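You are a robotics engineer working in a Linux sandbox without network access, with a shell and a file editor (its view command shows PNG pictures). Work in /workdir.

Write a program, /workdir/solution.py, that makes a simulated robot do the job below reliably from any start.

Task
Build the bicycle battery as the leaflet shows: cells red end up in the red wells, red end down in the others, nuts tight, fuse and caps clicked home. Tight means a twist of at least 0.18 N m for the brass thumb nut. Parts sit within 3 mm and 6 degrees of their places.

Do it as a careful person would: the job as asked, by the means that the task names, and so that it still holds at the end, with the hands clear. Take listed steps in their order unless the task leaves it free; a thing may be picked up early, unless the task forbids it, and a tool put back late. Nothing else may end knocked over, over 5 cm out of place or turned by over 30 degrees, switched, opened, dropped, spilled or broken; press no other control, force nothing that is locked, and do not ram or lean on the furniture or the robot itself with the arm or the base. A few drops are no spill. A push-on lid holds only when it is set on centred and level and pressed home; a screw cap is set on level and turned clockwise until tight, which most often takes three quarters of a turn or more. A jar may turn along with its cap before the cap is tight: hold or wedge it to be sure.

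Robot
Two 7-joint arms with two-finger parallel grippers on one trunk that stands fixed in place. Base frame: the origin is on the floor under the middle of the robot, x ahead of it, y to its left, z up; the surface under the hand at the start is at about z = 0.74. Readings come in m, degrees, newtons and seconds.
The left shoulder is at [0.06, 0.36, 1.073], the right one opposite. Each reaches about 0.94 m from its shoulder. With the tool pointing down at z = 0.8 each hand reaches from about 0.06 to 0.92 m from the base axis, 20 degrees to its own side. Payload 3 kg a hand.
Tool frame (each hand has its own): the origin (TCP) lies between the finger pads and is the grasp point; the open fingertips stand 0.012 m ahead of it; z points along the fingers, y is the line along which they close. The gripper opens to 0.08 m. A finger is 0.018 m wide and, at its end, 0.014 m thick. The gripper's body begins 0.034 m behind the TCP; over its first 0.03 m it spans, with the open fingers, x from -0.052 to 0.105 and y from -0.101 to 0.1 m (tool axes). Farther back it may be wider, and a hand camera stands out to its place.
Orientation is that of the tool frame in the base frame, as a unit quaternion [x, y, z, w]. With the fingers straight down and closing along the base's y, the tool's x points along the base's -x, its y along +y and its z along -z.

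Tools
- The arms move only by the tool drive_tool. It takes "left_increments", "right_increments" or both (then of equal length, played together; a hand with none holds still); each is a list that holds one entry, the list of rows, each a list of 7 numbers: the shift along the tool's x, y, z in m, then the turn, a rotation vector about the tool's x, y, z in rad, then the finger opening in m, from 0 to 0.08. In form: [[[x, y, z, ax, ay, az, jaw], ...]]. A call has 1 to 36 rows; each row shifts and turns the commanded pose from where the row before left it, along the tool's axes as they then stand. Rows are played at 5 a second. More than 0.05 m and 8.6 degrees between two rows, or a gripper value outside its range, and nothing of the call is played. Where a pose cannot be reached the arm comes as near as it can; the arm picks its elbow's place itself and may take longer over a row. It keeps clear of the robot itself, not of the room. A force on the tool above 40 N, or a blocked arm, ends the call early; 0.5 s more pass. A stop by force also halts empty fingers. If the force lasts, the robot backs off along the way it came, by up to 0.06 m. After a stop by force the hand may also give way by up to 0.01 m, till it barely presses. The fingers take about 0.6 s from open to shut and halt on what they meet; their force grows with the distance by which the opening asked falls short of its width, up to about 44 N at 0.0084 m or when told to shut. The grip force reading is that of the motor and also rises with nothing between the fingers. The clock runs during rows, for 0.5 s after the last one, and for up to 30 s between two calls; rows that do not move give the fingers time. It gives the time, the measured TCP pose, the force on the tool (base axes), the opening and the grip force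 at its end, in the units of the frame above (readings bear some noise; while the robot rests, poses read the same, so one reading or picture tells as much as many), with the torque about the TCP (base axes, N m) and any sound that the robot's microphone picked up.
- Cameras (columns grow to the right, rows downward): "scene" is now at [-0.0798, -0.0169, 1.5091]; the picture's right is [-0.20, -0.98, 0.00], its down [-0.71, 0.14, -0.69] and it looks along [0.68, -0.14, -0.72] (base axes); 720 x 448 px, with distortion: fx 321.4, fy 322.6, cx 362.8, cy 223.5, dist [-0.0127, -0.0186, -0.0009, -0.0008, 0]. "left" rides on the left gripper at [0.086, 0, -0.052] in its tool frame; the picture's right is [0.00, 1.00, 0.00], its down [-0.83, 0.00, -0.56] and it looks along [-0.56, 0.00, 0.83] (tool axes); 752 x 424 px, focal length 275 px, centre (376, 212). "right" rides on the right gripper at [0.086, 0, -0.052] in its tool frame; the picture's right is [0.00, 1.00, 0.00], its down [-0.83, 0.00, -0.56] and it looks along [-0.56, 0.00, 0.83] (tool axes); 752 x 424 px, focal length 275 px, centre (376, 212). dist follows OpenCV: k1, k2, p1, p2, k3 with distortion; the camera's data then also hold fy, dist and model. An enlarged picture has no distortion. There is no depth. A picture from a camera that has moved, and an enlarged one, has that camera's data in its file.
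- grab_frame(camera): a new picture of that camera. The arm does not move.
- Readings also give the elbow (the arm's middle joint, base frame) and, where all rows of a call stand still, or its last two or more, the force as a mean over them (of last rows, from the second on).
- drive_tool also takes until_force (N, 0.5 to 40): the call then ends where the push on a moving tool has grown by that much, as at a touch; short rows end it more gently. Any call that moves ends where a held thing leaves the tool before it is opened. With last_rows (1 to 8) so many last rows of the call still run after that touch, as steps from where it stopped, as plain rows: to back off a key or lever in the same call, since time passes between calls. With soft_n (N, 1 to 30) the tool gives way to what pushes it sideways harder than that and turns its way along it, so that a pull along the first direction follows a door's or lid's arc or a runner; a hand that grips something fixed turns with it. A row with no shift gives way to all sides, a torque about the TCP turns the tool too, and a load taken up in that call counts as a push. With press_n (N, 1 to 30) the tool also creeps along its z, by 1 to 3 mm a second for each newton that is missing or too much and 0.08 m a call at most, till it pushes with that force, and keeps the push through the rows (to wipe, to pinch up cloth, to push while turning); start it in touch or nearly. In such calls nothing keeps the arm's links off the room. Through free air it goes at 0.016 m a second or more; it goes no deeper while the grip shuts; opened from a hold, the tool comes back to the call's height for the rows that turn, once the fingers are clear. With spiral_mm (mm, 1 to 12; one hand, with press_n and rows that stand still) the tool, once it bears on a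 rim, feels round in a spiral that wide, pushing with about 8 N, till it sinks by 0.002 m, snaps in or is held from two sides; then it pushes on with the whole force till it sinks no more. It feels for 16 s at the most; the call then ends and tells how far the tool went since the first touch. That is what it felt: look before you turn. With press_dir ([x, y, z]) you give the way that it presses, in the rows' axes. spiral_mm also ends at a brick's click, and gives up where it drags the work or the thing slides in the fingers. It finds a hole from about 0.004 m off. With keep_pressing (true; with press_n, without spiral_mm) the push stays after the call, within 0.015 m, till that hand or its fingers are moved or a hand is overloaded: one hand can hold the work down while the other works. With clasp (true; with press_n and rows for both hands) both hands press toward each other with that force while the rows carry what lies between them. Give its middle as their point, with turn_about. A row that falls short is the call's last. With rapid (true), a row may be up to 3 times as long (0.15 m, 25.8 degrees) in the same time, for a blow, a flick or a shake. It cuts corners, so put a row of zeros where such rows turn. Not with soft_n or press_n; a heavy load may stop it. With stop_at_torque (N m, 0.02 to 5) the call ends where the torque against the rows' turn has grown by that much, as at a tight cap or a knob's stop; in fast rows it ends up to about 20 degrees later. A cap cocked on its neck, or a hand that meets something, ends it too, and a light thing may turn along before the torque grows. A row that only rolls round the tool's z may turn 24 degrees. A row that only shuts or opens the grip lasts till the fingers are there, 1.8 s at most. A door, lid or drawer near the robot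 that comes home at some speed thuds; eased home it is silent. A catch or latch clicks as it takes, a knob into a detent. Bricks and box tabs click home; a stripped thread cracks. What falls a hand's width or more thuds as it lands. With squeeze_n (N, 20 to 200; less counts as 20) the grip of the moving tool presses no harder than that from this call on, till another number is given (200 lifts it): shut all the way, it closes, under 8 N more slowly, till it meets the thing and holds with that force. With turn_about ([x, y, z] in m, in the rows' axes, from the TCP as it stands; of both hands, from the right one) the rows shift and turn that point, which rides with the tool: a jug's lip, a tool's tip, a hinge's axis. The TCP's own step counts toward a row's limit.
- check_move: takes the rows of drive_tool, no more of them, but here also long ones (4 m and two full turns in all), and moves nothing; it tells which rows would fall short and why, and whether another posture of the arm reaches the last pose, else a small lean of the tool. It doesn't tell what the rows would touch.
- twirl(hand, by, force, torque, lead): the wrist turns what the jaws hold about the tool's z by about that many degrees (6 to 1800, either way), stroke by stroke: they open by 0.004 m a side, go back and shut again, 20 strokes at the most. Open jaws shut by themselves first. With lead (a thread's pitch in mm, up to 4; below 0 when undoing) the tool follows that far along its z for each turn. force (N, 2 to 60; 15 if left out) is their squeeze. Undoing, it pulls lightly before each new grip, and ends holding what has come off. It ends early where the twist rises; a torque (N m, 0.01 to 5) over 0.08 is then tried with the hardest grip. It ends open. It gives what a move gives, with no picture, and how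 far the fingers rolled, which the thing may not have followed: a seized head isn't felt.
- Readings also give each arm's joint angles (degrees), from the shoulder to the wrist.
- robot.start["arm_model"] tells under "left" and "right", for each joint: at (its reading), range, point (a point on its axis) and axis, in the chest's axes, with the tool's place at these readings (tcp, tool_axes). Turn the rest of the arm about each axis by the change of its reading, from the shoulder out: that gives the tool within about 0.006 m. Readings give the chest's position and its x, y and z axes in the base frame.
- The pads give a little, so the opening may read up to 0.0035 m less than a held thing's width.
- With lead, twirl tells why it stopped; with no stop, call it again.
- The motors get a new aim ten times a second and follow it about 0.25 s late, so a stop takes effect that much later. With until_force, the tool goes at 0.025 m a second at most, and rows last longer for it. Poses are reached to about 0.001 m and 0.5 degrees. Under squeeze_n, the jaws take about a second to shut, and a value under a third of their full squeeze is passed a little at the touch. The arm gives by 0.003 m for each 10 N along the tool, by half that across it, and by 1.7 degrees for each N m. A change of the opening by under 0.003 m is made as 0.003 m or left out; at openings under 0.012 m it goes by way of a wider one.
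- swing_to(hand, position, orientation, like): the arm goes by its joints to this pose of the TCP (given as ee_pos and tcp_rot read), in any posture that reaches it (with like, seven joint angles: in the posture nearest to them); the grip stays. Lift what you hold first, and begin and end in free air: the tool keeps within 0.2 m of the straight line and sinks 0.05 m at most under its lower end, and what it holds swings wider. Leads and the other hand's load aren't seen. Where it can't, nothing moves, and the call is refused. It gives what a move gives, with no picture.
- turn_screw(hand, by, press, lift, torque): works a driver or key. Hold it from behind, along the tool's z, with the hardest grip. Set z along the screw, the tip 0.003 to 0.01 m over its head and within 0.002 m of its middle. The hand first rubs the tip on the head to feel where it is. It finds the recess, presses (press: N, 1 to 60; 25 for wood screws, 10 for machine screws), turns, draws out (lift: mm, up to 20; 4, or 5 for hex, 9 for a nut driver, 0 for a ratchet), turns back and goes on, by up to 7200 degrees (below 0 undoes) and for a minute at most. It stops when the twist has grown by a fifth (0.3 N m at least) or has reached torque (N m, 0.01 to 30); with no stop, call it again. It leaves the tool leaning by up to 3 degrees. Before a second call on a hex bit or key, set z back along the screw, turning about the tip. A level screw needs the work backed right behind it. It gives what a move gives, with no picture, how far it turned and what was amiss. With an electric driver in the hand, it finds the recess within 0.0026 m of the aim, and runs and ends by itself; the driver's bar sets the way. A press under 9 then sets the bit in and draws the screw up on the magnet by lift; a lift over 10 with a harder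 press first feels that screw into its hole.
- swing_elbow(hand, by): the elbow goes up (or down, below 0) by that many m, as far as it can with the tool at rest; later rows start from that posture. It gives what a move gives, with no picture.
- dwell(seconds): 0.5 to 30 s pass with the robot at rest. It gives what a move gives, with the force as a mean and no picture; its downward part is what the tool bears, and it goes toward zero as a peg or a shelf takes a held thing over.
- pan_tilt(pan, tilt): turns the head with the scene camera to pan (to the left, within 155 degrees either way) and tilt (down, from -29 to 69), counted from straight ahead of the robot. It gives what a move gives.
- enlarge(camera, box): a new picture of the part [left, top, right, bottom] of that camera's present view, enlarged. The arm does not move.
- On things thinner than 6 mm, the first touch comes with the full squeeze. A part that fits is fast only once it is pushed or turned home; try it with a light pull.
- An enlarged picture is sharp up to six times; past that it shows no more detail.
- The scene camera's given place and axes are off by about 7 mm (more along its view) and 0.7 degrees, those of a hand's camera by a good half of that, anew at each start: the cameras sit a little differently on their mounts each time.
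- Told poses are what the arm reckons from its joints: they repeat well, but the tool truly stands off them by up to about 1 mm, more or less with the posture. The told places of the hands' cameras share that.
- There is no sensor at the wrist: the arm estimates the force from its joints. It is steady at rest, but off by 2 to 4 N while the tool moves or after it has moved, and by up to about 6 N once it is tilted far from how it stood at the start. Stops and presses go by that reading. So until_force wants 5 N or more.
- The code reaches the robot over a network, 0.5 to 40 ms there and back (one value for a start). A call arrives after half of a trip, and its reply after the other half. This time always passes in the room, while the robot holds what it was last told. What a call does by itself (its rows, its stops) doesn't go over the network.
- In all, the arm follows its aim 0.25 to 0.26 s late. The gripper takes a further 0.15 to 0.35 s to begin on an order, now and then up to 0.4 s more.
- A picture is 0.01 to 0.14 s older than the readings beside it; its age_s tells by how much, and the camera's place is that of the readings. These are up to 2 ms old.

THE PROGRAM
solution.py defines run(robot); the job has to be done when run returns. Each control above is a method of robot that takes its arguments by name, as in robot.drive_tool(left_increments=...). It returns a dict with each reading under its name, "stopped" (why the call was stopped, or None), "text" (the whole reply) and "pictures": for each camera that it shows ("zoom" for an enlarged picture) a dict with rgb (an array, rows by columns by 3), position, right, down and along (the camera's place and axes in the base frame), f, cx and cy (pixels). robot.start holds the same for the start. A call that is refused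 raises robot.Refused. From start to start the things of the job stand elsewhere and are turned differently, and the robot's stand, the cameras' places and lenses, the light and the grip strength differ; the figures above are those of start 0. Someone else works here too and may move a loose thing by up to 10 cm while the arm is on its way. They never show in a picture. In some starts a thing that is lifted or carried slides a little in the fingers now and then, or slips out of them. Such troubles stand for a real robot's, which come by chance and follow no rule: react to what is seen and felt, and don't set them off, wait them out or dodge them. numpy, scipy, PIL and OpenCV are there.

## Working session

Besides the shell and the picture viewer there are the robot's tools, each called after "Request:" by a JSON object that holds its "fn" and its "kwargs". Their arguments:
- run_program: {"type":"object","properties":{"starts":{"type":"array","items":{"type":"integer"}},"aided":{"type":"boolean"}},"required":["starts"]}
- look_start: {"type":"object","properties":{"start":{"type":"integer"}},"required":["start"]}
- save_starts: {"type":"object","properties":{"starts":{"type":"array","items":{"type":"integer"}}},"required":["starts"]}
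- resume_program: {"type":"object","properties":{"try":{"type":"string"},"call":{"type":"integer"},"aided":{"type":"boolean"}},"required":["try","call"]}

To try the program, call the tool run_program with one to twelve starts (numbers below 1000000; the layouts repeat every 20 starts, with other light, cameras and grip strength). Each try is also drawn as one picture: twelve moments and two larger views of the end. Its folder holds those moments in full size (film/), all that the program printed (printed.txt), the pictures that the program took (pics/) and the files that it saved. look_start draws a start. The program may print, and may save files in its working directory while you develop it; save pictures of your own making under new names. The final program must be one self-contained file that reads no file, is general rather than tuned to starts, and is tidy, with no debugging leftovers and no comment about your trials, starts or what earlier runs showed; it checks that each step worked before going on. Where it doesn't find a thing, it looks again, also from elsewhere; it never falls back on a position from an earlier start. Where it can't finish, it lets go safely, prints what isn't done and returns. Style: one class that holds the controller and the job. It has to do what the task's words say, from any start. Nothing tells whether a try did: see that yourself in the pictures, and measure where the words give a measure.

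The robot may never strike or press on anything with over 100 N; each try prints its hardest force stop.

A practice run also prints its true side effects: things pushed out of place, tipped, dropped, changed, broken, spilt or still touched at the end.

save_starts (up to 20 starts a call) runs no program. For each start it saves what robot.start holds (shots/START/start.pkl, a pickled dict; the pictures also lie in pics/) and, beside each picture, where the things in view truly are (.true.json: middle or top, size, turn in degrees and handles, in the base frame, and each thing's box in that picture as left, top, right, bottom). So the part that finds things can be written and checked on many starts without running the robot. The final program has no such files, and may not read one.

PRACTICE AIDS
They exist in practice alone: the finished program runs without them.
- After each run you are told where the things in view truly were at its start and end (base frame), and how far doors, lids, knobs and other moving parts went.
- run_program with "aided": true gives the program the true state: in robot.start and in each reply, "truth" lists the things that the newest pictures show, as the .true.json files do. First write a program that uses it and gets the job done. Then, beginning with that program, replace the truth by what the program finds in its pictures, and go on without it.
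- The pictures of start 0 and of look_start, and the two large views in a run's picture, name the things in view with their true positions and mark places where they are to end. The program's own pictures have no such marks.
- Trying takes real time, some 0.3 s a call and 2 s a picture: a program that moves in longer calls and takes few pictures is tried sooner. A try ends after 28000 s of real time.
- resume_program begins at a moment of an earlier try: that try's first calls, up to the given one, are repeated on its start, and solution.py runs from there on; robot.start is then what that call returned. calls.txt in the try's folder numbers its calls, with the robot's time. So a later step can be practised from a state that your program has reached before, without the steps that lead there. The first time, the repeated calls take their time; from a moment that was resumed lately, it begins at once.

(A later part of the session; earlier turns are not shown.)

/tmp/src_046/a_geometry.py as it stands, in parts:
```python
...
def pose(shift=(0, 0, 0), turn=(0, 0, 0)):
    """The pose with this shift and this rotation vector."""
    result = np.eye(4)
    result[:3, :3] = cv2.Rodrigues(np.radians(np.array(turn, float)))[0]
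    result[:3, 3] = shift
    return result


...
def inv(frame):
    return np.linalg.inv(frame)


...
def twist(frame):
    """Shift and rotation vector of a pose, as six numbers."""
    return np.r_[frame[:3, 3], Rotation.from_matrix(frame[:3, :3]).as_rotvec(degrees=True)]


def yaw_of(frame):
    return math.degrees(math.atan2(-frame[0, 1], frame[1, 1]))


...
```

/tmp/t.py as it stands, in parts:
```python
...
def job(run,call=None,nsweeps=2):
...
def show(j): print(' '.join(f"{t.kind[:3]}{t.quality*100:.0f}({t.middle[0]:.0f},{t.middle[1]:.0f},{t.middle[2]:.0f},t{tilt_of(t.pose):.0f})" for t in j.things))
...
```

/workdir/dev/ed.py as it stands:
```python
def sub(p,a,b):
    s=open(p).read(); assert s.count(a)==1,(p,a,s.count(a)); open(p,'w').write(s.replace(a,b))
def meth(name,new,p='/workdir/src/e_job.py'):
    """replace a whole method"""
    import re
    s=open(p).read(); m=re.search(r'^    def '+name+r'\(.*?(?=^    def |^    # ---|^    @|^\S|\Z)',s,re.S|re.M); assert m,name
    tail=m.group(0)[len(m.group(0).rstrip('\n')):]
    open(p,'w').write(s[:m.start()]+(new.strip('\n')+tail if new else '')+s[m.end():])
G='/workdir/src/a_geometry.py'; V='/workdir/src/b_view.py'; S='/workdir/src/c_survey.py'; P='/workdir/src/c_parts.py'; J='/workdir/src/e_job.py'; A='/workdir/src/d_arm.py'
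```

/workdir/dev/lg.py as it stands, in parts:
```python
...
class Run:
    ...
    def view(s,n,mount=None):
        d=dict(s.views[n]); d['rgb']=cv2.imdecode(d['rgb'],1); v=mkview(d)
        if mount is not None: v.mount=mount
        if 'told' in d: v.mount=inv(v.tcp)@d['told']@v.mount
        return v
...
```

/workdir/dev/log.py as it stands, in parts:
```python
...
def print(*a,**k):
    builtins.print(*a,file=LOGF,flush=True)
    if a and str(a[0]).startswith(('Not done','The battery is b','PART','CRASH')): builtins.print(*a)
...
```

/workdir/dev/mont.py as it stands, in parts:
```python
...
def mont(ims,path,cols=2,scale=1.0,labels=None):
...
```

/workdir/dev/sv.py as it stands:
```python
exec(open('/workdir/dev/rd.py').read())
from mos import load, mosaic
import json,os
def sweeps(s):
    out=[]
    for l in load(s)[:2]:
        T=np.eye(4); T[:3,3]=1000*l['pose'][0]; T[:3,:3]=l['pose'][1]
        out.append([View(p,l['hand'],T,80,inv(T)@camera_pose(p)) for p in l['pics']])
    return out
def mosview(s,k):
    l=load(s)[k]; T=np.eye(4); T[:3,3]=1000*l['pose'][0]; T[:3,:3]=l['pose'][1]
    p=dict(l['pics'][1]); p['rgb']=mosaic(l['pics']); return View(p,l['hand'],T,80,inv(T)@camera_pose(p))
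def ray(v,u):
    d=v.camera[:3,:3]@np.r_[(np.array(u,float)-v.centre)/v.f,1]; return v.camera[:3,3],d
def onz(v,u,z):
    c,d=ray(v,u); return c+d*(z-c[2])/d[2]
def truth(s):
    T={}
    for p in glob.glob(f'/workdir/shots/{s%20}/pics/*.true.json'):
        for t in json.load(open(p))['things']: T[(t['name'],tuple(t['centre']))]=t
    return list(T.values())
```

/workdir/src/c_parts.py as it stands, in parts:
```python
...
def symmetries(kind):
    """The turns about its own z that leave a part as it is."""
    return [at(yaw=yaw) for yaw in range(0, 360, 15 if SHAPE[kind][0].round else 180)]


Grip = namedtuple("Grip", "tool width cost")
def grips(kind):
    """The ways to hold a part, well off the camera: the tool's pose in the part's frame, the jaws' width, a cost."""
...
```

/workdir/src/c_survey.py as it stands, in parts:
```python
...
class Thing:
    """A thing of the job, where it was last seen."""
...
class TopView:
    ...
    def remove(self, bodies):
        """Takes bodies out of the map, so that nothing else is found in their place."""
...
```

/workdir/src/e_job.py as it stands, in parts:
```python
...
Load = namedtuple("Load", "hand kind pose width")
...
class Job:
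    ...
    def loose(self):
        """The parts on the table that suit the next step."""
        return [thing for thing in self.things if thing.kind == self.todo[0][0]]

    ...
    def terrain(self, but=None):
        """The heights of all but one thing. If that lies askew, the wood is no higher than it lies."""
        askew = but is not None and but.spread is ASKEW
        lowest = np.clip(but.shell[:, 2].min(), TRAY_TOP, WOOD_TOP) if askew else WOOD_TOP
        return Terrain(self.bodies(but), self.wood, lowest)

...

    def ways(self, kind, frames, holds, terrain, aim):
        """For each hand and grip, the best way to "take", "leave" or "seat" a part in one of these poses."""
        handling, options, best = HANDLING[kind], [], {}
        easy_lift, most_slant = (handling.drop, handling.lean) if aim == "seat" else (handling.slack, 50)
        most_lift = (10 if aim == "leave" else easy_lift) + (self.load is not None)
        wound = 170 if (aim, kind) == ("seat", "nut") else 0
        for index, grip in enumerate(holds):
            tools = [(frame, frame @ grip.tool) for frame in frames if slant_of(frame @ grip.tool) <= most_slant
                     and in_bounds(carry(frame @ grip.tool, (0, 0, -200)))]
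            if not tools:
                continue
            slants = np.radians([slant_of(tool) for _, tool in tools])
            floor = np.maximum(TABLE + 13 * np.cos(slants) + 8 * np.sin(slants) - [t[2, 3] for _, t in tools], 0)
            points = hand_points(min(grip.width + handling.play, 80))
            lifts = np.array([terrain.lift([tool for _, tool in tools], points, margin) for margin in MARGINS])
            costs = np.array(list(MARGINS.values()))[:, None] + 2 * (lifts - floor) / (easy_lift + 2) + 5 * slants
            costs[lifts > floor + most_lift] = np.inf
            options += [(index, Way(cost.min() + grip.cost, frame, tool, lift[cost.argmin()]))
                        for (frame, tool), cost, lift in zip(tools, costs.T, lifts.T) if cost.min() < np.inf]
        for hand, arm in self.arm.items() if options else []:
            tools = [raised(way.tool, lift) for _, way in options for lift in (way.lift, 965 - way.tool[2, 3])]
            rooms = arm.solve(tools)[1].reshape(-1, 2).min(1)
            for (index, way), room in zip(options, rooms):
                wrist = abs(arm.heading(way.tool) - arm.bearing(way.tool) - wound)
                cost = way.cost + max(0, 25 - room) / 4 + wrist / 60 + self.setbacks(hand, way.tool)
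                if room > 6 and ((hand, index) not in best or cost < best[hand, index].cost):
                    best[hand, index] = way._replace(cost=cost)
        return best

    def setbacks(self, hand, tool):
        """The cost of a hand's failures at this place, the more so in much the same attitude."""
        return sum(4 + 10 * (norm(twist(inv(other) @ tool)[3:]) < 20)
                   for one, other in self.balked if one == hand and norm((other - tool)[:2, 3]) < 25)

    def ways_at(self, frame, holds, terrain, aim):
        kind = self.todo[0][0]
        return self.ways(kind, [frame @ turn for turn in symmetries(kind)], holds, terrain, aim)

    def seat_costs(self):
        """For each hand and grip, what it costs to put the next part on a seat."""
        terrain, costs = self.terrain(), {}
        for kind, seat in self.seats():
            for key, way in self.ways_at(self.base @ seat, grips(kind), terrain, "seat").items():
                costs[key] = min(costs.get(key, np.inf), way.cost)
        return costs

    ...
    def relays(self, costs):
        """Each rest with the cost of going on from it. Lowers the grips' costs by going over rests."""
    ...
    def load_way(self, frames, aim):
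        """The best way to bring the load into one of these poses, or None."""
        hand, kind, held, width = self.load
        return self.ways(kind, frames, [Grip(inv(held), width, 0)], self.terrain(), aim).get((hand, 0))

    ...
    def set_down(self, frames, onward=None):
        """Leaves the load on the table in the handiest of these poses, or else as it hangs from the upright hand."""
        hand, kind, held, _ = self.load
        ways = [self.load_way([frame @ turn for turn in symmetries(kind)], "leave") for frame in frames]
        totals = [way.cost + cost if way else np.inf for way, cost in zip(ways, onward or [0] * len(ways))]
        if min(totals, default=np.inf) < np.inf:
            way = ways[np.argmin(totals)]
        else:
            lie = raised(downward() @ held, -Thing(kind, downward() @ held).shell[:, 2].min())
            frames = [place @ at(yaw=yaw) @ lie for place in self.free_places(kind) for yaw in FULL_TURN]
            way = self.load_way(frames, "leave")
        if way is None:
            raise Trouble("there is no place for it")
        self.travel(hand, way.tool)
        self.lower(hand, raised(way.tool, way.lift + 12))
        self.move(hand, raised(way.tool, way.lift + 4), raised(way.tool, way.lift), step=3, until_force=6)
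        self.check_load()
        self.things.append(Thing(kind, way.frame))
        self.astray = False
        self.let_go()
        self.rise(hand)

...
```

Request:
{"fn": "run_program", "kwargs": {"starts": [156,157,159,160,161,162,164,166,167,170,174,183]}}

```text
start 156: the program ran to its end; ended at 1014 s after 632 calls; force stops 0; side effects: none; picture: runs/053_start156/film.png
truly, at the start (base frame, m): battery base middle [0.668, 0.007, 0.801], turned -98.0 degrees; lithium cell middle [0.613, 0.195, 0.78], turned -95.0 degrees; lithium cell middle [0.626, 0.332, 0.78], turned -95.0 degrees; lithium cell middle [0.667, 0.236, 0.78], turned -95.0 degrees; lithium cell middle [0.621, 0.286, 0.78], turned -95.0 degrees; lithium cell middle [0.662, 0.19, 0.78], turned -95.0 degrees; lithium cell middle [0.675, 0.327, 0.78], turned -95.0 degrees; lithium cell middle [0.617, 0.24, 0.78], turned -95.0 degrees; lithium cell middle [0.658, 0.144, 0.78], turned -95.0 degrees; lithium cell middle [0.671, 0.282, 0.78], turned -95.0 degrees; lithium cell middle [0.608, 0.149, 0.78], turned -95.0 degrees; cell holder middle [0.444, -0.377, 0.763], turned 116.0 degrees; contact board middle [0.643, -0.368, 0.752], turned 12.0 degrees; battery cover middle [0.706, -0.216, 0.797], turned 99.0 degrees; spacer tube middle [0.531, 0.018, 0.758], turned 161.0 degrees; spacer tube middle [0.493, 0.009, 0.758], turned -148.0 degrees
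truly, at the end (base frame, m): battery base middle [0.664, 0.001, 0.801], turned -95.0 degrees; cell holder middle [0.665, 0.001, 0.812], turned -95.0 degrees; contact board middle [0.665, 0.001, 0.826], turned 85.0 degrees; battery cover middle [0.665, 0.001, 0.805], turned 85.0 degrees; blade fuse middle [0.665, 0.002, 0.837], turned 85.0 degrees; brass thumb nut middle [0.671, 0.075, 0.861], turned 15.0 degrees; brass thumb nut middle [0.658, -0.072, 0.861], turned 143.0 degrees; socket cap middle [0.667, 0.022, 0.862], turned -98.0 degrees; socket cap middle [0.663, -0.02, 0.862], turned -165.0 degrees
The battery is built.

start 157: the program ran to its end; ended at 1616 s after 897 calls; force stops 0; side effects: none; picture: runs/053_start157/film.png
truly, at the start (base frame, m): 
truly, at the end (base frame, m): battery base middle [0.653, -0.082, 0.801], turned -5.0 degrees; battery cover middle [0.654, -0.082, 0.805], turned 175.0 degrees; brass thumb nut middle [0.58, -0.075, 0.861], turned 43.0 degrees; brass thumb nut middle [0.727, -0.089, 0.861], turned 81.0 degrees; socket cap middle [0.633, -0.08, 0.862], turned 51.0 degrees; socket cap middle [0.675, -0.084, 0.862], turned -63.0 degrees
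The battery is built.

start 159: the program ran to its end; ended at 1631 s after 905 calls; force stops 0; side effects: none; picture: runs/053_start159/film.png
truly, at the start (base frame, m): battery base middle [0.549, -0.014, 0.801], turned 89.0 degrees; lithium cell middle [0.6, 0.188, 0.78], turned -58.0 degrees; lithium cell middle [0.528, 0.305, 0.78], turned -58.0 degrees; lithium cell middle [0.619, 0.253, 0.78], turned -58.0 degrees; lithium cell middle [0.552, 0.266, 0.78], turned -58.0 degrees; lithium cell middle [0.643, 0.214, 0.78], turned -58.0 degrees; lithium cell middle [0.571, 0.332, 0.78], turned -58.0 degrees; lithium cell middle [0.576, 0.227, 0.78], turned -58.0 degrees; lithium cell middle [0.667, 0.175, 0.78], turned -58.0 degrees; lithium cell middle [0.595, 0.293, 0.78], turned -58.0 degrees; lithium cell middle [0.625, 0.149, 0.78], turned -58.0 degrees; cell holder middle [0.349, -0.255, 0.746], turned 87.0 degrees; contact board middle [0.518, -0.299, 0.765], turned -48.0 degrees; battery cover middle [0.712, -0.288, 0.797], turned 157.0 degrees; spacer tube middle [0.508, 0.439, 0.758], turned -94.0 degrees; spacer tube middle [0.56, 0.401, 0.758], turned -80.0 degrees
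truly, at the end (base frame, m): battery base middle [0.549, -0.015, 0.801], turned 89.0 degrees; battery cover middle [0.549, -0.014, 0.805], turned -91.0 degrees; brass thumb nut middle [0.506, 0.007, 0.747], turned -14.0 degrees; brass thumb nut middle [0.551, 0.059, 0.861], turned -77.0 degrees; socket cap middle [0.463, 0.0, 0.747], turned 146.0 degrees; socket cap middle [0.328, -0.093, 0.747], turned -57.0 degrees
Not done: 1 x nut, 2 x cap

start 160: the program ran to its end; ended at 909 s after 493 calls; force stops 0; side effects: none; picture: runs/053_start160/film.png
truly, at the start (base frame, m): battery base middle [0.638, -0.197, 0.801], turned -105.0 degrees; lithium cell middle [0.685, 0.04, 0.78], turned -105.0 degrees; lithium cell middle [0.721, 0.173, 0.78], turned -105.0 degrees; lithium cell middle [0.746, 0.071, 0.78], turned -105.0 degrees; lithium cell middle [0.709, 0.129, 0.78], turned -105.0 degrees; lithium cell middle [0.734, 0.027, 0.78], turned -105.0 degrees; lithium cell middle [0.769, 0.16, 0.78], turned -105.0 degrees; lithium cell middle [0.697, 0.084, 0.78], turned -105.0 degrees; lithium cell middle [0.722, -0.017, 0.78], turned -105.0 degrees; lithium cell middle [0.757, 0.116, 0.78], turned -105.0 degrees; lithium cell middle [0.673, -0.004, 0.78], turned -105.0 degrees; cell holder middle [0.473, -0.425, 0.759], turned -13.0 degrees; contact board middle [0.593, -0.453, 0.765], turned -104.0 degrees; battery cover middle [0.766, -0.216, 0.797], turned 70.0 degrees; spacer tube middle [0.599, 0.143, 0.758], turned -121.0 degrees; spacer tube middle [0.449, -0.153, 0.758], turned -1.0 degrees
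truly, at the end (base frame, m): battery base middle [0.638, -0.197, 0.801], turned -105.0 degrees; lithium cell middle [0.626, -0.194, 0.783], turned -117.0 degrees; lithium cell middle [0.637, -0.248, 0.783], turned 69.0 degrees; lithium cell middle [0.657, -0.177, 0.783], turned -150.0 degrees; lithium cell middle [0.62, -0.218, 0.783], turned -89.0 degrees; lithium cell middle [0.639, -0.146, 0.783], turned 16.0 degrees; lithium cell middle [0.664, -0.152, 0.783], turned -165.0 degrees; lithium cell middle [0.644, -0.225, 0.783], turned -121.0 degrees; lithium cell middle [0.632, -0.169, 0.783], turned -91.0 degrees; lithium cell middle [0.613, -0.243, 0.783], turned 165.0 degrees; lithium cell middle [0.651, -0.201, 0.783], turned -112.0 degrees; cell holder middle [0.709, -0.245, 0.767], turned 71.0 degrees; contact board middle [0.593, -0.453, 0.765], turned -104.0 degrees; battery cover middle [0.767, -0.217, 0.797], turned 71.0 degrees; spacer tube middle [0.657, -0.126, 0.788], turned -90.0 degrees; spacer tube middle [0.619, -0.269, 0.788], turned -105.0 degrees
Not done: 1 x holder, 1 x board, 1 x fuse, 1 x cover, 2 x nut, 2 x cap

start 161: the program ran to its end; ended at 1453 s after 869 calls; force stops 0; side effects: none; picture: runs/053_start161/film.png
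truly, at the start (base frame, m): battery base middle [0.604, -0.139, 0.801], turned 137.0 degrees; lithium cell middle [0.5, 0.152, 0.78], turned -87.0 degrees; lithium cell middle [0.494, 0.29, 0.78], turned -87.0 degrees; lithium cell middle [0.548, 0.2, 0.78], turned -87.0 degrees; lithium cell middle [0.496, 0.244, 0.78], turned -87.0 degrees; lithium cell middle [0.55, 0.154, 0.78], turned -87.0 degrees; lithium cell middle [0.544, 0.292, 0.78], turned -87.0 degrees; lithium cell middle [0.498, 0.198, 0.78], turned -87.0 degrees; lithium cell middle [0.552, 0.109, 0.78], turned -87.0 degrees; lithium cell middle [0.546, 0.246, 0.78], turned -87.0 degrees; lithium cell middle [0.502, 0.106, 0.78], turned -87.0 degrees; cell holder middle [0.434, -0.351, 0.763], turned 87.0 degrees; contact board middle [0.52, -0.362, 0.765], turned -87.0 degrees; battery cover middle [0.762, -0.435, 0.797], turned 8.0 degrees; spacer tube middle [0.688, 0.078, 0.758], turned -155.0 degrees; spacer tube middle [0.371, -0.1, 0.758], turned 148.0 degrees
truly, at the end (base frame, m): 
Not done: 1 x cap

start 162: the program ran to its end; ended at 1301 s after 717 calls; force stops 0; side effects: bp fuse on the floor; picture: runs/053_start162/film.png
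truly, at the start (base frame, m): battery base middle [0.551, -0.151, 0.801], turned -72.0 degrees; lithium cell middle [0.509, 0.07, 0.78], turned -98.0 degrees; lithium cell middle [0.528, 0.207, 0.78], turned -98.0 degrees; lithium cell middle [0.565, 0.109, 0.78], turned -98.0 degrees; lithium cell middle [0.521, 0.161, 0.78], turned -98.0 degrees; lithium cell middle [0.558, 0.063, 0.78], turned -98.0 degrees; lithium cell middle [0.577, 0.2, 0.78], turned -98.0 degrees; lithium cell middle [0.515, 0.116, 0.78], turned -98.0 degrees; lithium cell middle [0.552, 0.018, 0.78], turned -98.0 degrees; lithium cell middle [0.571, 0.155, 0.78], turned -98.0 degrees; lithium cell middle [0.503, 0.025, 0.78], turned -98.0 degrees; cell holder middle [0.398, -0.489, 0.758], turned -55.0 degrees; contact board middle [0.531, -0.439, 0.765], turned -95.0 degrees; battery cover middle [0.647, -0.39, 0.797], turned -102.0 degrees; spacer tube middle [0.679, 0.217, 0.758], turned -134.0 degrees; spacer tube middle [0.429, -0.036, 0.758], turned 83.0 degrees
truly, at the end (base frame, m): battery base middle [0.551, -0.151, 0.801], turned -72.0 degrees; lithium cell middle [0.554, -0.201, 0.783], turned -80.0 degrees; lithium cell middle [0.531, -0.131, 0.783], turned -65.0 degrees; lithium cell middle [0.523, -0.107, 0.783], turned -125.0 degrees; lithium cell middle [0.539, -0.154, 0.783], turned -65.0 degrees; lithium cell middle [0.547, -0.099, 0.783], turned -96.0 degrees; lithium cell middle [0.547, -0.178, 0.783], turned -110.0 degrees; cell holder middle [0.55, -0.15, 0.812], turned 108.0 degrees; contact board middle [0.55, -0.151, 0.826], turned -72.0 degrees; battery cover middle [0.647, -0.39, 0.797], turned -102.0 degrees; spacer tube middle [0.573, -0.222, 0.788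], turned 172.0 degrees; spacer tube middle [0.528, -0.08, 0.788], turned 55.0 degrees; brass thumb nut middle [0.417, 0.015, 0.746], turned -79.0 degrees; brass thumb nut middle [0.367, -0.144, 0.746], turned 115.0 degrees; socket cap middle [0.34, -0.236, 0.747], turned -168.0 degrees; socket cap middle [0.427, -0.122, 0.747], turned 169.0 degrees
Not done: 1 x fuse, 1 x cover, 2 x nut, 2 x cap

start 164: the program ran to its end; ended at 952 s after 498 calls; force stops 0; side effects: none; picture: runs/053_start164/film.png
truly, at the start (base frame, m): battery base middle [0.637, -0.082, 0.801], turned -135.0 degrees; lithium cell middle [0.621, 0.172, 0.78], turned -86.0 degrees; lithium cell middle [0.612, 0.31, 0.78], turned -86.0 degrees; lithium cell middle [0.668, 0.221, 0.78], turned -86.0 degrees; lithium cell middle [0.615, 0.264, 0.78], turned -86.0 degrees; lithium cell middle [0.671, 0.176, 0.78], turned -86.0 degrees; lithium cell middle [0.661, 0.313, 0.78], turned -86.0 degrees; lithium cell middle [0.618, 0.218, 0.78], turned -86.0 degrees; lithium cell middle [0.674, 0.13, 0.78], turned -86.0 degrees; lithium cell middle [0.665, 0.267, 0.78], turned -86.0 degrees; lithium cell middle [0.624, 0.126, 0.78], turned -86.0 degrees; cell holder middle [0.449, -0.385, 0.751], turned -94.0 degrees; contact board middle [0.584, -0.346, 0.765], turned -92.0 degrees; battery cover middle [0.823, -0.313, 0.797], turned 4.0 degrees; spacer tube middle [0.699, 0.067, 0.758], turned 92.0 degrees; spacer tube middle [0.549, 0.163, 0.758], turned -39.0 degrees
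truly, at the end (base frame, m): battery base middle [0.637, -0.082, 0.801], turned -135.0 degrees; lithium cell middle [0.664, -0.038, 0.783], turned -41.0 degrees; lithium cell middle [0.611, -0.127, 0.783], turned -11.0 degrees; lithium cell middle [0.629, -0.073, 0.783], turned -70.0 degrees; lithium cell middle [0.647, -0.056, 0.783], turned -86.0 degrees; lithium cell middle [0.593, -0.109, 0.783], turned -130.0 degrees; lithium cell middle [0.611, -0.091, 0.783], turned -146.0 degrees; cell holder middle [0.637, -0.082, 0.812], turned 45.0 degrees; contact board middle [0.637, -0.081, 0.826], turned -135.0 degrees; battery cover middle [0.823, -0.313, 0.797], turned 4.0 degrees; spacer tube middle [0.586, -0.134, 0.788], turned -98.0 degrees; blade fuse middle [0.404, 0.043, 0.743], turned 135.0 degrees; brass thumb nut middle [0.478, 0.181, 0.746], turned -59.0 degrees; brass thumb nut middle [0.47, 0.09, 0.746], turned 29.0 degrees; socket cap middle [0.629, 0.053, 0.747], turned 113.0 degrees; socket cap middle [0.425, -0.058, 0.747], turned 30.0 degrees
Not done: 1 x fuse, 1 x cover, 2 x nut, 2 x cap

start 166: the program ran to its end; ended at 1022 s after 481 calls; force stops 0; side effects: none; picture: runs/053_start166/film.png
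truly, at the start (base frame, m): battery base middle [0.662, -0.037, 0.801], turned -14.0 degrees; lithium cell middle [0.694, 0.206, 0.78], turned -59.0 degrees; lithium cell middle [0.624, 0.325, 0.78], turned -59.0 degrees; lithium cell middle [0.714, 0.271, 0.78], turned -59.0 degrees; lithium cell middle [0.647, 0.285, 0.78], turned -59.0 degrees; lithium cell middle [0.737, 0.232, 0.78], turned -59.0 degrees; lithium cell middle [0.667, 0.35, 0.78], turned -59.0 degrees; lithium cell middle [0.671, 0.245, 0.78], turned -59.0 degrees; lithium cell middle [0.761, 0.192, 0.78], turned -59.0 degrees; lithium cell middle [0.69, 0.311, 0.78], turned -59.0 degrees; lithium cell middle [0.718, 0.166, 0.78], turned -59.0 degrees; cell holder middle [0.428, -0.134, 0.746], turned -90.0 degrees; contact board middle [0.487, -0.329, 0.762], turned 180.0 degrees; battery cover middle [0.842, -0.257, 0.797], turned -176.0 degrees; spacer tube middle [0.437, 0.406, 0.758], turned -101.0 degrees; spacer tube middle [0.524, 0.103, 0.758], turned 85.0 degrees
truly, at the end (base frame, m): battery base middle [0.662, -0.037, 0.801], turned -14.0 degrees; lithium cell middle [0.69, -0.031, 0.783], turned -77.0 degrees; lithium cell middle [0.624, 0.325, 0.78], turned -59.0 degrees; lithium cell middle [0.611, -0.038, 0.783], turned -59.0 degrees; lithium cell middle [0.647, 0.285, 0.78], turned -59.0 degrees; lithium cell middle [0.642, -0.019, 0.783], turned -45.0 degrees; lithium cell middle [0.667, 0.35, 0.78], turned -59.0 degrees; lithium cell middle [0.66, -0.05, 0.783], turned -74.0 degrees; lithium cell middle [0.761, 0.192, 0.78], turned -59.0 degrees; lithium cell middle [0.77, 0.024, 0.751], turned -104.0 degrees; lithium cell middle [0.718, 0.166, 0.78], turned -59.0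 degrees; cell holder middle [0.428, -0.134, 0.746], turned -90.0 degrees; contact board middle [0.487, -0.329, 0.762], turned 180.0 degrees; battery cover middle [0.842, -0.257, 0.797], turned -176.0 degrees; spacer tube middle [0.437, 0.406, 0.758], turned -101.0 degrees; spacer tube middle [0.524, 0.103, 0.758], turned 85.0 degrees
Not done: 1 x red cell, 5 x blue cell, 2 x spacer, 1 x holder, 1 x board, 1 x fuse, 1 x cover, 2 x nut, 2 x cap

start 167: the program ran to its end; ended at 1122 s after 646 calls; force stops 0; side effects: none; picture: runs/053_start167/film.png
truly, at the start (base frame, m): battery base middle [0.536, -0.008, 0.801], turned -173.0 degrees; lithium cell middle [0.462, 0.162, 0.78], turned -90.0 degrees; lithium cell middle [0.461, 0.3, 0.78], turned -90.0 degrees; lithium cell middle [0.512, 0.208, 0.78], turned -90.0 degrees; lithium cell middle [0.462, 0.254, 0.78], turned -90.0 degrees; lithium cell middle [0.512, 0.162, 0.78], turned -90.0 degrees; lithium cell middle [0.511, 0.3, 0.78], turned -90.0 degrees; lithium cell middle [0.462, 0.208, 0.78], turned -90.0 degrees; lithium cell middle [0.512, 0.116, 0.78], turned -90.0 degrees; lithium cell middle [0.512, 0.254, 0.78], turned -90.0 degrees; lithium cell middle [0.462, 0.116, 0.78], turned -90.0 degrees; cell holder middle [0.346, -0.287, 0.763], turned 63.0 degrees; contact board middle [0.44, -0.416, 0.754], turned 66.0 degrees; battery cover middle [0.565, -0.208, 0.797], turned -89.0 degrees; spacer tube middle [0.349, 0.183, 0.758], turned -27.0 degrees; spacer tube middle [0.633, 0.276, 0.758], turned 62.0 degrees
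truly, at the end (base frame, m): battery base middle [0.535, -0.011, 0.801], turned -176.0 degrees; cell holder middle [0.535, -0.011, 0.812], turned -176.0 degrees; contact board middle [0.535, -0.011, 0.826], turned 4.0 degrees; battery cover middle [0.535, -0.011, 0.805], turned 4.0 degrees; blade fuse middle [0.535, -0.011, 0.837], turned 5.0 degrees; brass thumb nut middle [0.609, -0.005, 0.861], turned -67.0 degrees; brass thumb nut middle [0.461, -0.016, 0.861], turned 65.0 degrees; socket cap middle [0.515, -0.012, 0.862], turned 28.0 degrees; socket cap middle [0.556, -0.009, 0.862], turned 51.0 degrees
The battery is built.

start 170: the program ran to its end; ended at 1071 s after 638 calls; force stops 0; side effects: none; picture: runs/053_start170/film.png
truly, at the start (base frame, m): battery base middle [0.56, -0.004, 0.801], turned 100.0 degrees; lithium cell middle [0.504, 0.227, 0.78], turned -95.0 degrees; lithium cell middle [0.517, 0.365, 0.78], turned -95.0 degrees; lithium cell middle [0.558, 0.268, 0.78], turned -95.0 degrees; lithium cell middle [0.513, 0.319, 0.78], turned -95.0 degrees; lithium cell middle [0.554, 0.223, 0.78], turned -95.0 degrees; lithium cell middle [0.567, 0.36, 0.78], turned -95.0 degrees; lithium cell middle [0.509, 0.273, 0.78], turned -95.0 degrees; lithium cell middle [0.55, 0.177, 0.78], turned -95.0 degrees; lithium cell middle [0.563, 0.314, 0.78], turned -95.0 degrees; lithium cell middle [0.5, 0.182, 0.78], turned -95.0 degrees; cell holder middle [0.465, -0.367, 0.762], turned -112.0 degrees; contact board middle [0.666, -0.001, 0.748], turned -96.0 degrees; battery cover middle [0.758, -0.255, 0.797], turned -105.0 degrees; spacer tube middle [0.437, 0.379, 0.758], turned 128.0 degrees; spacer tube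 middle [0.368, 0.304, 0.758], turned -18.0 degrees
truly, at the end (base frame, m): battery base middle [0.558, -0.002, 0.801], turned 100.0 degrees; cell holder middle [0.558, -0.002, 0.812], turned -80.0 degrees; contact board middle [0.558, -0.002, 0.826], turned 100.0 degrees; battery cover middle [0.558, -0.001, 0.805], turned -80.0 degrees; blade fuse middle [0.558, -0.001, 0.837], turned -80.0 degrees; brass thumb nut middle [0.546, 0.071, 0.861], turned -131.0 degrees; brass thumb nut middle [0.571, -0.075, 0.861], turned -3.0 degrees; socket cap middle [0.562, -0.022, 0.862], turned 117.0 degrees; socket cap middle [0.555, 0.019, 0.862], turned 136.0 degrees
The battery is built.

start 174: the program ran to its end; ended at 1035 s after 615 calls; force stops 0; side effects: none; picture: runs/053_start174/film.png
truly, at the start (base frame, m): battery base middle [0.436, -0.086, 0.801], turned 178.0 degrees; lithium cell middle [0.544, 0.107, 0.78], turned -120.0 degrees; lithium cell middle [0.612, 0.227, 0.78], turned -120.0 degrees; lithium cell middle [0.61, 0.122, 0.78], turned -120.0 degrees; lithium cell middle [0.589, 0.187, 0.78], turned -120.0 degrees; lithium cell middle [0.587, 0.082, 0.78], turned -120.0 degrees; lithium cell middle [0.656, 0.202, 0.78], turned -120.0 degrees; lithium cell middle [0.567, 0.147, 0.78], turned -120.0 degrees; lithium cell middle [0.564, 0.042, 0.78], turned -120.0 degrees; lithium cell middle [0.633, 0.162, 0.78], turned -120.0 degrees; lithium cell middle [0.521, 0.067, 0.78], turned -120.0 degrees; cell holder middle [0.343, -0.358, 0.759], turned -99.0 degrees; contact board middle [0.511, -0.35, 0.765], turned -90.0 degrees; battery cover middle [0.647, -0.419, 0.797], turned -60.0 degrees; spacer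 tube middle [0.663, -0.038, 0.758], turned -64.0 degrees; spacer tube middle [0.346, 0.033, 0.758], turned -126.0 degrees
truly, at the end (base frame, m): battery base middle [0.438, -0.091, 0.801], turned 178.0 degrees; battery cover middle [0.438, -0.091, 0.805], turned -2.0 degrees; brass thumb nut middle [0.512, -0.094, 0.861], turned -35.0 degrees; brass thumb nut middle [0.364, -0.088, 0.861], turned 136.0 degrees; socket cap middle [0.417, -0.09, 0.862], turned 151.0 degrees; socket cap middle [0.459, -0.091, 0.862], turned 99.0 degrees
The battery is built.

start 183: the program ran to its end; ended at 1197 s after 720 calls; force stops 0; side effects: none; picture: runs/053_start183/film.png
truly, at the start (base frame, m): battery base middle [0.684, 0.065, 0.801], turned -107.0 degrees; lithium cell middle [0.555, 0.273, 0.78], turned -107.0 degrees; lithium cell middle [0.595, 0.405, 0.78], turned -107.0 degrees; lithium cell middle [0.616, 0.302, 0.78], turned -107.0 degrees; lithium cell middle [0.582, 0.361, 0.78], turned -107.0 degrees; lithium cell middle [0.602, 0.258, 0.78], turned -107.0 degrees; lithium cell middle [0.643, 0.39, 0.78], turned -107.0 degrees; lithium cell middle [0.568, 0.317, 0.78], turned -107.0 degrees; lithium cell middle [0.589, 0.214, 0.78], turned -107.0 degrees; lithium cell middle [0.629, 0.346, 0.78], turned -107.0 degrees; lithium cell middle [0.541, 0.229, 0.78], turned -107.0 degrees; cell holder middle [0.494, 0.04, 0.761], turned -18.0 degrees; contact board middle [0.511, -0.2, 0.765], turned -90.0 degrees; battery cover middle [0.663, -0.176, 0.797], turned 101.0 degrees; spacer tube middle [0.414, 0.131, 0.758], turned 0.0 degrees; spacer tube middle [0.495, 0.489, 0.758], turned 111.0 degrees
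truly, at the end (base frame, m): battery base middle [0.685, 0.062, 0.801], turned -107.0 degrees; battery cover middle [0.685, 0.061, 0.805], turned 73.0 degrees; brass thumb nut middle [0.663, -0.009, 0.861], turned 126.0 degrees; brass thumb nut middle [0.707, 0.133, 0.861], turned -72.0 degrees; socket cap middle [0.691, 0.081, 0.862], turned -7.0 degrees; socket cap middle [0.679, 0.041, 0.862], turned 40.0 degrees
The battery is built.
```

```bash
cd /workdir; for r in runs/053_*; do echo "== $r: $(grep -E "^[a-z ]+: |NUDGE|REFUSED|passed its limit|EDGE" $r/log.txt | sed -E 's/^\[[0-9]+s (c[0-9]+)\] */\1 /; s/ +/ /g; s/\.[0-9]+//g' | cut -c1-60 | tr '\n' ';')"; done
```

```text
== runs/053_start156: c341 EDGE 72 [100 -1 28];
== runs/053_start157: blue cell: it slipped out of the fingers;c322 EDGE 12 [92 38 36];c476 EDGE 70 [70 70 35. ];nut: it slipped out of the fingers;c514 EDGE 84 [100. 0 42];c594 NUDGE nut [475 62 752];nut: it had to be pushed into the open;c632 NUDGE nut [485 23 742];nut: no hand can take it;c656 NUDGE nut [482 21 751];nut: it had to be pushed into the open;c686 NUDGE nut [450 43 752 ];nut: it had to be pushed into the open;c718 NUDGE nut [441 2 752];nut: it had to be pushed into the open;c755 EDGE 76 [0. 0. 0.];c773 EDGE 78 [99 0 37];c862 EDGE 52 [100 -0 36];
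== runs/053_start159: c301 EDGE 52 [100 0 45];c379 EDGE 92 [99 -0 29];c427 EDGE 28 [99 -0 19];nut: it slipped out of the fingers;c550 NUDGE nut [505 6 746];nut: no hand can take it;nut: it is not where it was seen;nut: it is not where it was seen;c681 NUDGE nut [524 2 748];nut: no hand can take it;c735 NUDGE nut [513 14 724];nut: no hand can take it;c816 NUDGE nut [509 12 730 ];nut: no hand can take it;c900 NUDGE nut [556 346 757];nut: it had to be pushed into the open;
== runs/053_start160: blue cell: it slipped out of the fingers;blue cell: it slipped out of the fingers;c356 EDGE 52 [99 0 27];c377 EDGE 72 [99 -0 36];holder: it slipped out of the fingers;c408 NUDGE holder [ 724 -248 728];holder: no hand can take it;c428 NUDGE holder [ 709 -245 766 ];holder: no hand can take it;c452 NUDGE holder [ 721 -247 743];holder: no hand can take it;holder: it is not where it was seen;
== runs/053_start161: red cell: it slipped out of the fingers;c340 EDGE 72 [93 37 19];c442 EDGE 64 [100 0 38];c458 EDGE 88 [93 37 36];c597 EDGE 84 [70. 71 20];c685 EDGE 58 [99 0. 36]; REFUSED swing_to it found no way there; nothing moved; REFUSED swing_to it found no way there; nothing moved;cap: it slipped out of the fingers;c742 NUDGE cap [ 606 -208 747];cap: no hand can take it;c764 NUDGE cap [ 603 -209 750];cap: no hand can take it;c784 NUDGE cap [ 621 -206. 718];cap: no hand can take it;c804 NUDGE cap [ 604 -209 749];cap: no hand can take it;c824 NUDGE cap [ 615 -192 751];cap: no hand can take it;c848 NUDGE cap [ 609 -208 741];cap: no hand can take it;cap: it is not where it was seen;
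== runs/053_start162: fuse: it slipped out of the fingers;c371 NUDGE fuse [798 17 761 ];fuse: no hand can take it;c389 NUDGE fuse [819 14 761 ];fuse: no hand can take it;c468 NUDGE fuse [ 619 -406 801];fuse: no hand can take it;fuse: it is not where it was seen;fuse: it is not where it was seen;c639 NUDGE fuse [ 626 -384 819];fuse: no hand can take it;c716 NUDGE fuse [ 635 -337 806 ];fuse: no hand can take it;
== runs/053_start164: holder: it slipped out of the fingers;c391 EDGE 42 [100 0 33];c407 EDGE 58 [ 91 -38 20. ];c421 EDGE 60 [100 -0 23];c435 EDGE 60 [100 -0 23];c449 EDGE 62 [ 92 -38 19];c463 EDGE 60 [100 -1 23. ];c477 EDGE 60 [100 0 24];c491 EDGE 60 [100. 0 24. ];
== runs/053_start166: red cell: it slipped out of the fingers;c161 NUDGE red cell [769 23 752 ];red cell: no hand can take it;c181 NUDGE red cell [769 23 752];red cell: no hand can take it;c256 NUDGE red cell [684 -57 763];red cell: no hand can take it;c292 NUDGE red cell [769 24 752];red cell: no hand can take it;c328 NUDGE red cell [769 24 752];red cell: no hand can take it;c402 NUDGE red cell [626 -20 760];red cell: no hand can take it;
== runs/053_start167: c383 EDGE 66 [ 38 -92 21];c443 EDGE 50 [92 37 30];c607 EDGE 42 [100 0 20]; REFUSED swing_to it found no way there; nothing moved;
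== runs/053_start170: c270 EDGE 70 [0. 0. 0.];c370 EDGE 84 [ 92 -37 25];c412 EDGE 60 [38 91 19];c601 EDGE 54 [99 0 36];
== runs/053_start174: c252 EDGE 87 [99 -0 27];c296 EDGE 60 [99 -0 42];c582 EDGE 48 [0. 0. 0.];
== runs/053_start183: red cell: it slipped out of the fingers;c387 EDGE 48 [100. 0 37]; REFUSED swing_to it found no way there; nothing moved;c406 EDGE 80 [100 0 37];nut: it slipped out of the fingers;c705 EDGE 62 [100 0 19];
```

```bash
cd /workdir; awk '/DONE board/{f=1} f' runs/053_start164/log.txt | grep -E "GRASP|SET|INSERT|identify|lea[0-9]" | cut -c1-170 | head -14; for n in 157 159 160 161 162 164 166 183; do grep -B3 "slipped" runs/053_start$n/log.txt | grep -E "play.*(left the tool|rise|travel|leave)|GRASP|INSERT|slipped" | sed -E 's/rot=.*jaw/jaw/; s/stopped in (row [0-9]+).*/\1/' | cut -c1-130; done
```

```text
[614s c383] identify 12s missing {} base (array([635.48, -81.62]), -134.7)
      lea72(856,-36) cov53(820,-313) cap97(422,-58) nut95(478,182) nut92(470,90) cap92(629,53) fus84(389,-58)
[641s c388] GRASP fuse right at [388.61 -57.43 743.52] tilt 90 slant 0 grip [ 0.   0.  12.8] q [ 16.  28.  20. 142. -39.  15.  60.]
[648s c392] SET DOWN fuse
[684s c404] GRASP fuse right at [405.29  45.97 743.48] tilt 90 slant 0 grip [ 0.   0.  12.8] q [ 43.  33.   5. 128.  -9.  20.  11.]
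[690s c408] SET DOWN fuse
[724s c418] GRASP fuse right at [406.59  46.33 743.16] tilt 90 slant 0 grip [ 0.   0.  12.8] q [ 41.  33.   7. 128. -11.  20.  13.]
[730s c422] SET DOWN fuse
[764s c432] GRASP fuse right at [405.03  44.81 744.21] tilt 90 slant 0 grip [ 0.   0.  12.8] q [ 39.  33.   9. 128. -14.  20.  14.]
[770s c436] SET DOWN fuse
[803s c446] GRASP fuse right at [407.43  47.19 742.94] tilt 90 slant 0 grip [ 0.   0.  12.8] q [ 39.  33.   9. 127. -14.  20.  17.]
[809s c450] SET DOWN fuse
[842s c460] GRASP fuse right at [406.06  46.46 743.32] tilt 90 slant 0 grip [ 0.   0.  12.8] q [ 36.  34.  11. 127. -17.  21.  17.]
[849s c464] SET DOWN fuse
      play c247 rise left ok=False {} z=876.3 err=[ -0.1    0.4  -77.01] jaw=0.0/21N row 5
blue cell: it slipped out of the fingers
      play c477 rise right ok=False {} z=865.8 err=[  0.5    0.1  -32.24] jaw=0.0/22N row 7
nut: it slipped out of the fingers
      play c521 travel right ok=False {} z=935.0 err=[  66.6  -124.57   34.98] jaw=0.0/25N row 3
nut: it slipped out of the fingers
      play c152 rise right ok=False {} z=876.7 err=[  0.    -0.2  -76.59] jaw=0.0/19N row 5
blue cell: it slipped out of the fingers
      play c278 rise right ok=False {} z=874.5 err=[ -0.2    0.8  -76.74] jaw=0.0/20N row 5
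blue cell: it slipped out of the fingers
[628s c378] INSERT holder [0. 0.] cost 2.2 lift 5.9 slant 0 held [ 0.32 -0.06  4.88]
      play c379 travel right ok=False {} z=904.7 err=[-17.64 -19.51   1.32] jaw=11.9/0N row 11
holder: it slipped out of the fingers
      play c139 rise right ok=False {} z=882.7 err=[  0.2    0.5  -71.37] jaw=13.2/0N row 6
red cell: it slipped out of the fingers
[1235s c707] INSERT cap [21.  0.] cost 5.0 lift 0.4 slant 20 held [0.01 0.05 0.61]
cap: it slipped out of the fingers
fuse: it slipped out of the fingers
[481s c296] INSERT holder [0. 0.] cost 4.6 lift 5.9 slant 24 held [-66.05  -0.3  -23.8 ]
      play c297 travel right ok=False {} z=906.6 err=[ -43.47 -270.      3.35] jaw=24.2/0N row 4
holder: it slipped out of the fingers
[230s c135] INSERT red cell [ 50.  -12.5] cost 2.9 lift 14.2 slant 1 held [-0.16  0.15 -0.41]
      play c136 travel left ok=False {} z=954.7 err=[-0.45 37.66  1.01] jaw=0.0/24N row 9
red cell: it slipped out of the fingers
      play c67 rise left ok=False {} z=908.8 err=[  0.    -0.3  -45.85] jaw=0.0/20N row 7
red cell: it slipped out of the fingers
      play c459 rise right ok=False {} z=814.0 err=[  0.4    0.   -84.35] jaw=0.0/20N row 5
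nut: it slipped out of the fingers
```

```bash
cd /workdir; awk '/c408\] SET DOWN/{f=1} /c422\] SET/{f=0} f' runs/053_start164/log.txt | sed -E 's/rot=.*//' | cut -c1-150; python3 - <<'E'
exec(open('/workdir/dev/lg.py').read())
R=Run('053_start164'); print([(c,t) for c,t,b in R.states][-10:])
E
./mk; cp dev/oj.py /tmp/t.py; cat >> /tmp/t.py <<'E'
R=Run('053_start164'); c=[c for c,t,b in R.states if t=='set down'][-3]
j=job('053_start164',c); show(j); th=j.loose()[0]; print(th.middle,yaw_of(th.pose),th.pose[:3,2])
holds=grips('fuse'); on=j.seat_costs(); print({k:round(v,1) for k,v in on.items()})
P=j.ways_at(th.pose,holds,j.terrain(th),'take')
print({k:round(w.cost,1) for k,w in P.items() if k in on})
fr,onw=j.relays(on)
print(sorted((round(w.cost+on.get(k,np.inf),1),k) for k,w in P.items())[:5])
print(sorted((round(o,1),f[:2,3].round().tolist(),f[:2,2].round(1).tolist()) for f,o in zip(fr,onw))[:8])
E
python3 /tmp/t.py
```

```text
[690s c408] SET DOWN fuse
      play c410 lower right ok=True {'until_force': 10} z=763.6 err=[ 0.69 -0.53 -1.49] 
      play c411 set_down right ok=True {'until_force': 6} z=753.2 err=[0.49 0.37 0.11] 
      fit#226 inspect v159 s=0.96 n=144 d=[0.59 0.33 0.15] r=[0.   0.32 0.  ]
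      fit#227 look_closely v159 s=0.96 n=144 d=[ 0.   -0.    0.03] r=[ 0.   -0.02 -0.01]
      play c416 lower right ok=True {'until_force': 10} z=778.3 err=[ 0.36 -0.18  0.3 ] 
      fit#228 inspect v160 s=0.87 n=335 d=[-0.06  0.06  0.42] r=[-0.02  0.09  0.  ]
      fit#229 look_closely v160 s=0.91 n=191 d=[ 0.24  0.3  -0.33] r=[-0.59  0.04  0.01]
      play c418 lower right ok=True {'until_force': 7} z=753.2 err=[-0.39  0.07  0.2 ] 
[724s c418] GRASP fuse right at [406.59  46.33 743.16] tilt 90 slant 0 grip [ 0.   0.  12.8] q [ 41.  33.   7. 128. -11.  20.  13.]
      play c419 grasp right ok=True {'squeeze_n': 40} z=753.3 err=[-0.1 -0.1  0.1] 
      fit#230 grasp v161 s=0.96 n=125 d=[ 0.1   0.6  -0.25] r=[-0.26  0.12  0.03]
[728s c421]    EDGE 60 [100.5  -0.3  23.9]
[(361, 'done board'), (383, 'identify'), (399, 'set down'), (413, 'set down'), (427, 'set down'), (441, 'set down'), (455, 'set down'), (469, 'set down'), (483, 'set down'), (497, 'set down')]
lea100(856,-36,872,t56) cov100(820,-313,792,t0) cap100(422,-58,747,t0) nut100(478,182,746,t0) nut100(470,90,746,t0) cap100(629,53,747,t0) fus100(406,46,743,t90)
[406.   46.  742.6] -108.43494882292202 [0.71 0.71 0.  ]
{('left', 0): np.float64(1.1), ('left', 1): np.float64(10.8), ('left', 2): np.float64(7.4), ('left', 3): np.float64(17.8), ('left', 4): np.float64(14.8), ('left', 45): np.float64(6.4), ('left', 46): np.float64(9.8), ('left', 47): np.float64(9.8), ('left', 48): np.float64(13.3), ('left', 49): np.float64(15.1), ('left', 50): np.float64(24.7), ('left', 52): np.float64(23.2), ('right', 0): np.float64(2.2), ('right', 1): np.float64(8.5), ('right', 2): np.float64(8.5), ('right', 3): np.float64(13.1), ('right', 4): np.float64(13.8), ('right', 45): np.float64(5.3), ('right', 46): np.float64(8.8), ('right', 47):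 np.float64(8.8), ('right', 48): np.float64(12.2), ('right', 49): np.float64(13.8), ('right', 50): np.float64(23.7)}
{}
[(np.float64(54.9), ('right', 6)), (np.float64(56.9), ('right', 11)), (np.float64(57.3), ('left', 5)), (np.float64(58.4), ('left', 6)), (np.float64(59.2), ('left', 12))]
[(np.float64(40.3), [412.0, 129.0], [0.0, 1.0]), (np.float64(40.8), [495.0, -13.0], [0.7, 0.7]), (np.float64(40.9), [421.0, 272.0], [1.0, -0.0]), (np.float64(41.0), [421.0, 133.0], [-0.7, 0.7]), (np.float64(41.5), [504.0, -17.0], [0.0, 1.0]), (np.float64(41.7), [425.0, 263.0], [0.7, 0.7]), (np.float64(41.7), [447.0, 272.0], [-1.0, 0.0]), (np.float64(41.8), [425.0, 142.0], [-1.0, 0.0])]
```

```bash
cd /workdir; cp dev/oj.py /tmp/t.py; cat >> /tmp/t.py <<'E'
R=Run('053_start164'); c=[c for c,t,b in R.states if t=='set down'][-3]
j=job('053_start164',c); th=j.loose()[0]; j.things.remove(th)
f=[f for f in R.fits if f['tag']=='grasp'][-2]; tcp=R.views[f['views'][0]]['tcp']
j.load=Load('right','fuse',inv(tcp)@f['pose'],17.8); print(twist(j.load.pose), twist(inv(grips('fuse')[6].tool)))
fr,onw=j.relays(j.seat_costs())
ways=[j.load_way([frame @ turn for turn in symmetries('fuse')], "leave") for frame in fr]
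for t in sorted((round((w.cost if w else np.inf)+o,1),round(o,1),f[:2,3].round().tolist(),f[:2,2].round(1).tolist()) for f,o,w in zip(fr,onw,ways))[:8]: print(t)
k=np.argmin([(w.cost if w else np.inf)+o for o,w in zip(onw,ways)]); print(Thing('fuse',fr[k]).middle)
on=j.seat_costs()
for name,frame in (('rest',fr[k]),('way',ways[k].frame),('thing',th.pose)):
  for load in (j.load,None):
    l=j.load; j.load=load
    P=j.ways_at(frame,grips('fuse'),j.terrain(),'take'); print(name,load is None,{k:(round(w.cost,1),round(w.lift,2)) for k,w in P.items() if k in on}); j.load=l
E
python3 /tmp/t.py
```

```text
[ 12.79   0.33   9.76  69.38 -69.18 -69.7 ] [ 12.8   -0.    -0.    69.28 -69.28 -69.28]
(np.float64(41.3), np.float64(41.2), [397.0, 37.0], [0.7, 0.7])
(np.float64(42.0), np.float64(40.8), [495.0, -13.0], [0.7, 0.7])
(np.float64(42.0), np.float64(40.9), [421.0, 272.0], [1.0, -0.0])
(np.float64(42.0), np.float64(41.7), [425.0, 263.0], [0.7, 0.7])
(np.float64(42.1), np.float64(41.4), [406.0, 33.0], [0.0, 1.0])
(np.float64(42.5), np.float64(41.5), [504.0, -17.0], [0.0, 1.0])
(np.float64(42.6), np.float64(41.1), [415.0, 37.0], [-0.7, 0.7])
(np.float64(42.8), np.float64(41.9), [393.0, 46.0], [1.0, -0.0])
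[406.   46.  742.6]
rest False {('left', 4): (np.float64(13.8), np.float64(16.4)), ('right', 4): (np.float64(12.4), np.float64(16.4))}
rest True {}
way False {('left', 4): (np.float64(13.8), np.float64(16.4)), ('right', 4): (np.float64(12.4), np.float64(16.4))}
way True {}
thing False {('left', 4): (np.float64(13.8), np.float64(16.4)), ('right', 4): (np.float64(12.4), np.float64(16.4))}
thing True {}
```

```bash
cd /workdir; cat > /tmp/e.py <<'E'
exec(open('/workdir/dev/ed.py').read())
sub(J,"    def ways(self, kind, frames, holds, terrain, aim):","    def ways(self, kind, frames, holds, terrain, aim, spare=0):")
sub(J," + (self.load is not None)\n"," + spare\n")
sub(J,"[Grip(inv(held), width, 0)], self.terrain(), aim).get((hand, 0))","[Grip(inv(held), width, 0)], self.terrain(), aim, spare=1).get((hand, 0))")
sub(J,'''        self.things.append(Thing(kind, way.frame))
''','''        self.things.append(Thing(kind, way.frame))
        self.balked.append((hand, way.tool))
''')
sub(J,'''"""The cost of a hand's failures at this place, the more so in much the same attitude."""''','''"""The cost of a hand's having failed or given up at this place, the more so in much the same attitude."""''')
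E
python3 /tmp/e.py; ./mk; awk 'length>120' src/*.py; python3 - <<'E'
exec(open('/workdir/dev/lg.py').read())
ims=[];labels=[]
for run,c in (('053_start159',550),('053_start160',428),('053_start161',742),('053_start166',161),('053_start157',594),('053_start157',686)):
    R=Run(run); n=max(n for n,v in enumerate(R.views) if v['call']<=c); ims.append(u8(R.view(n))); labels.append(f'{run} v{n} {R.views[n]["tag"]}')
mont(ims,'/workdir/v/a.png',cols=2,scale=.9,labels=labels)
E
```

```text
(no output)
```

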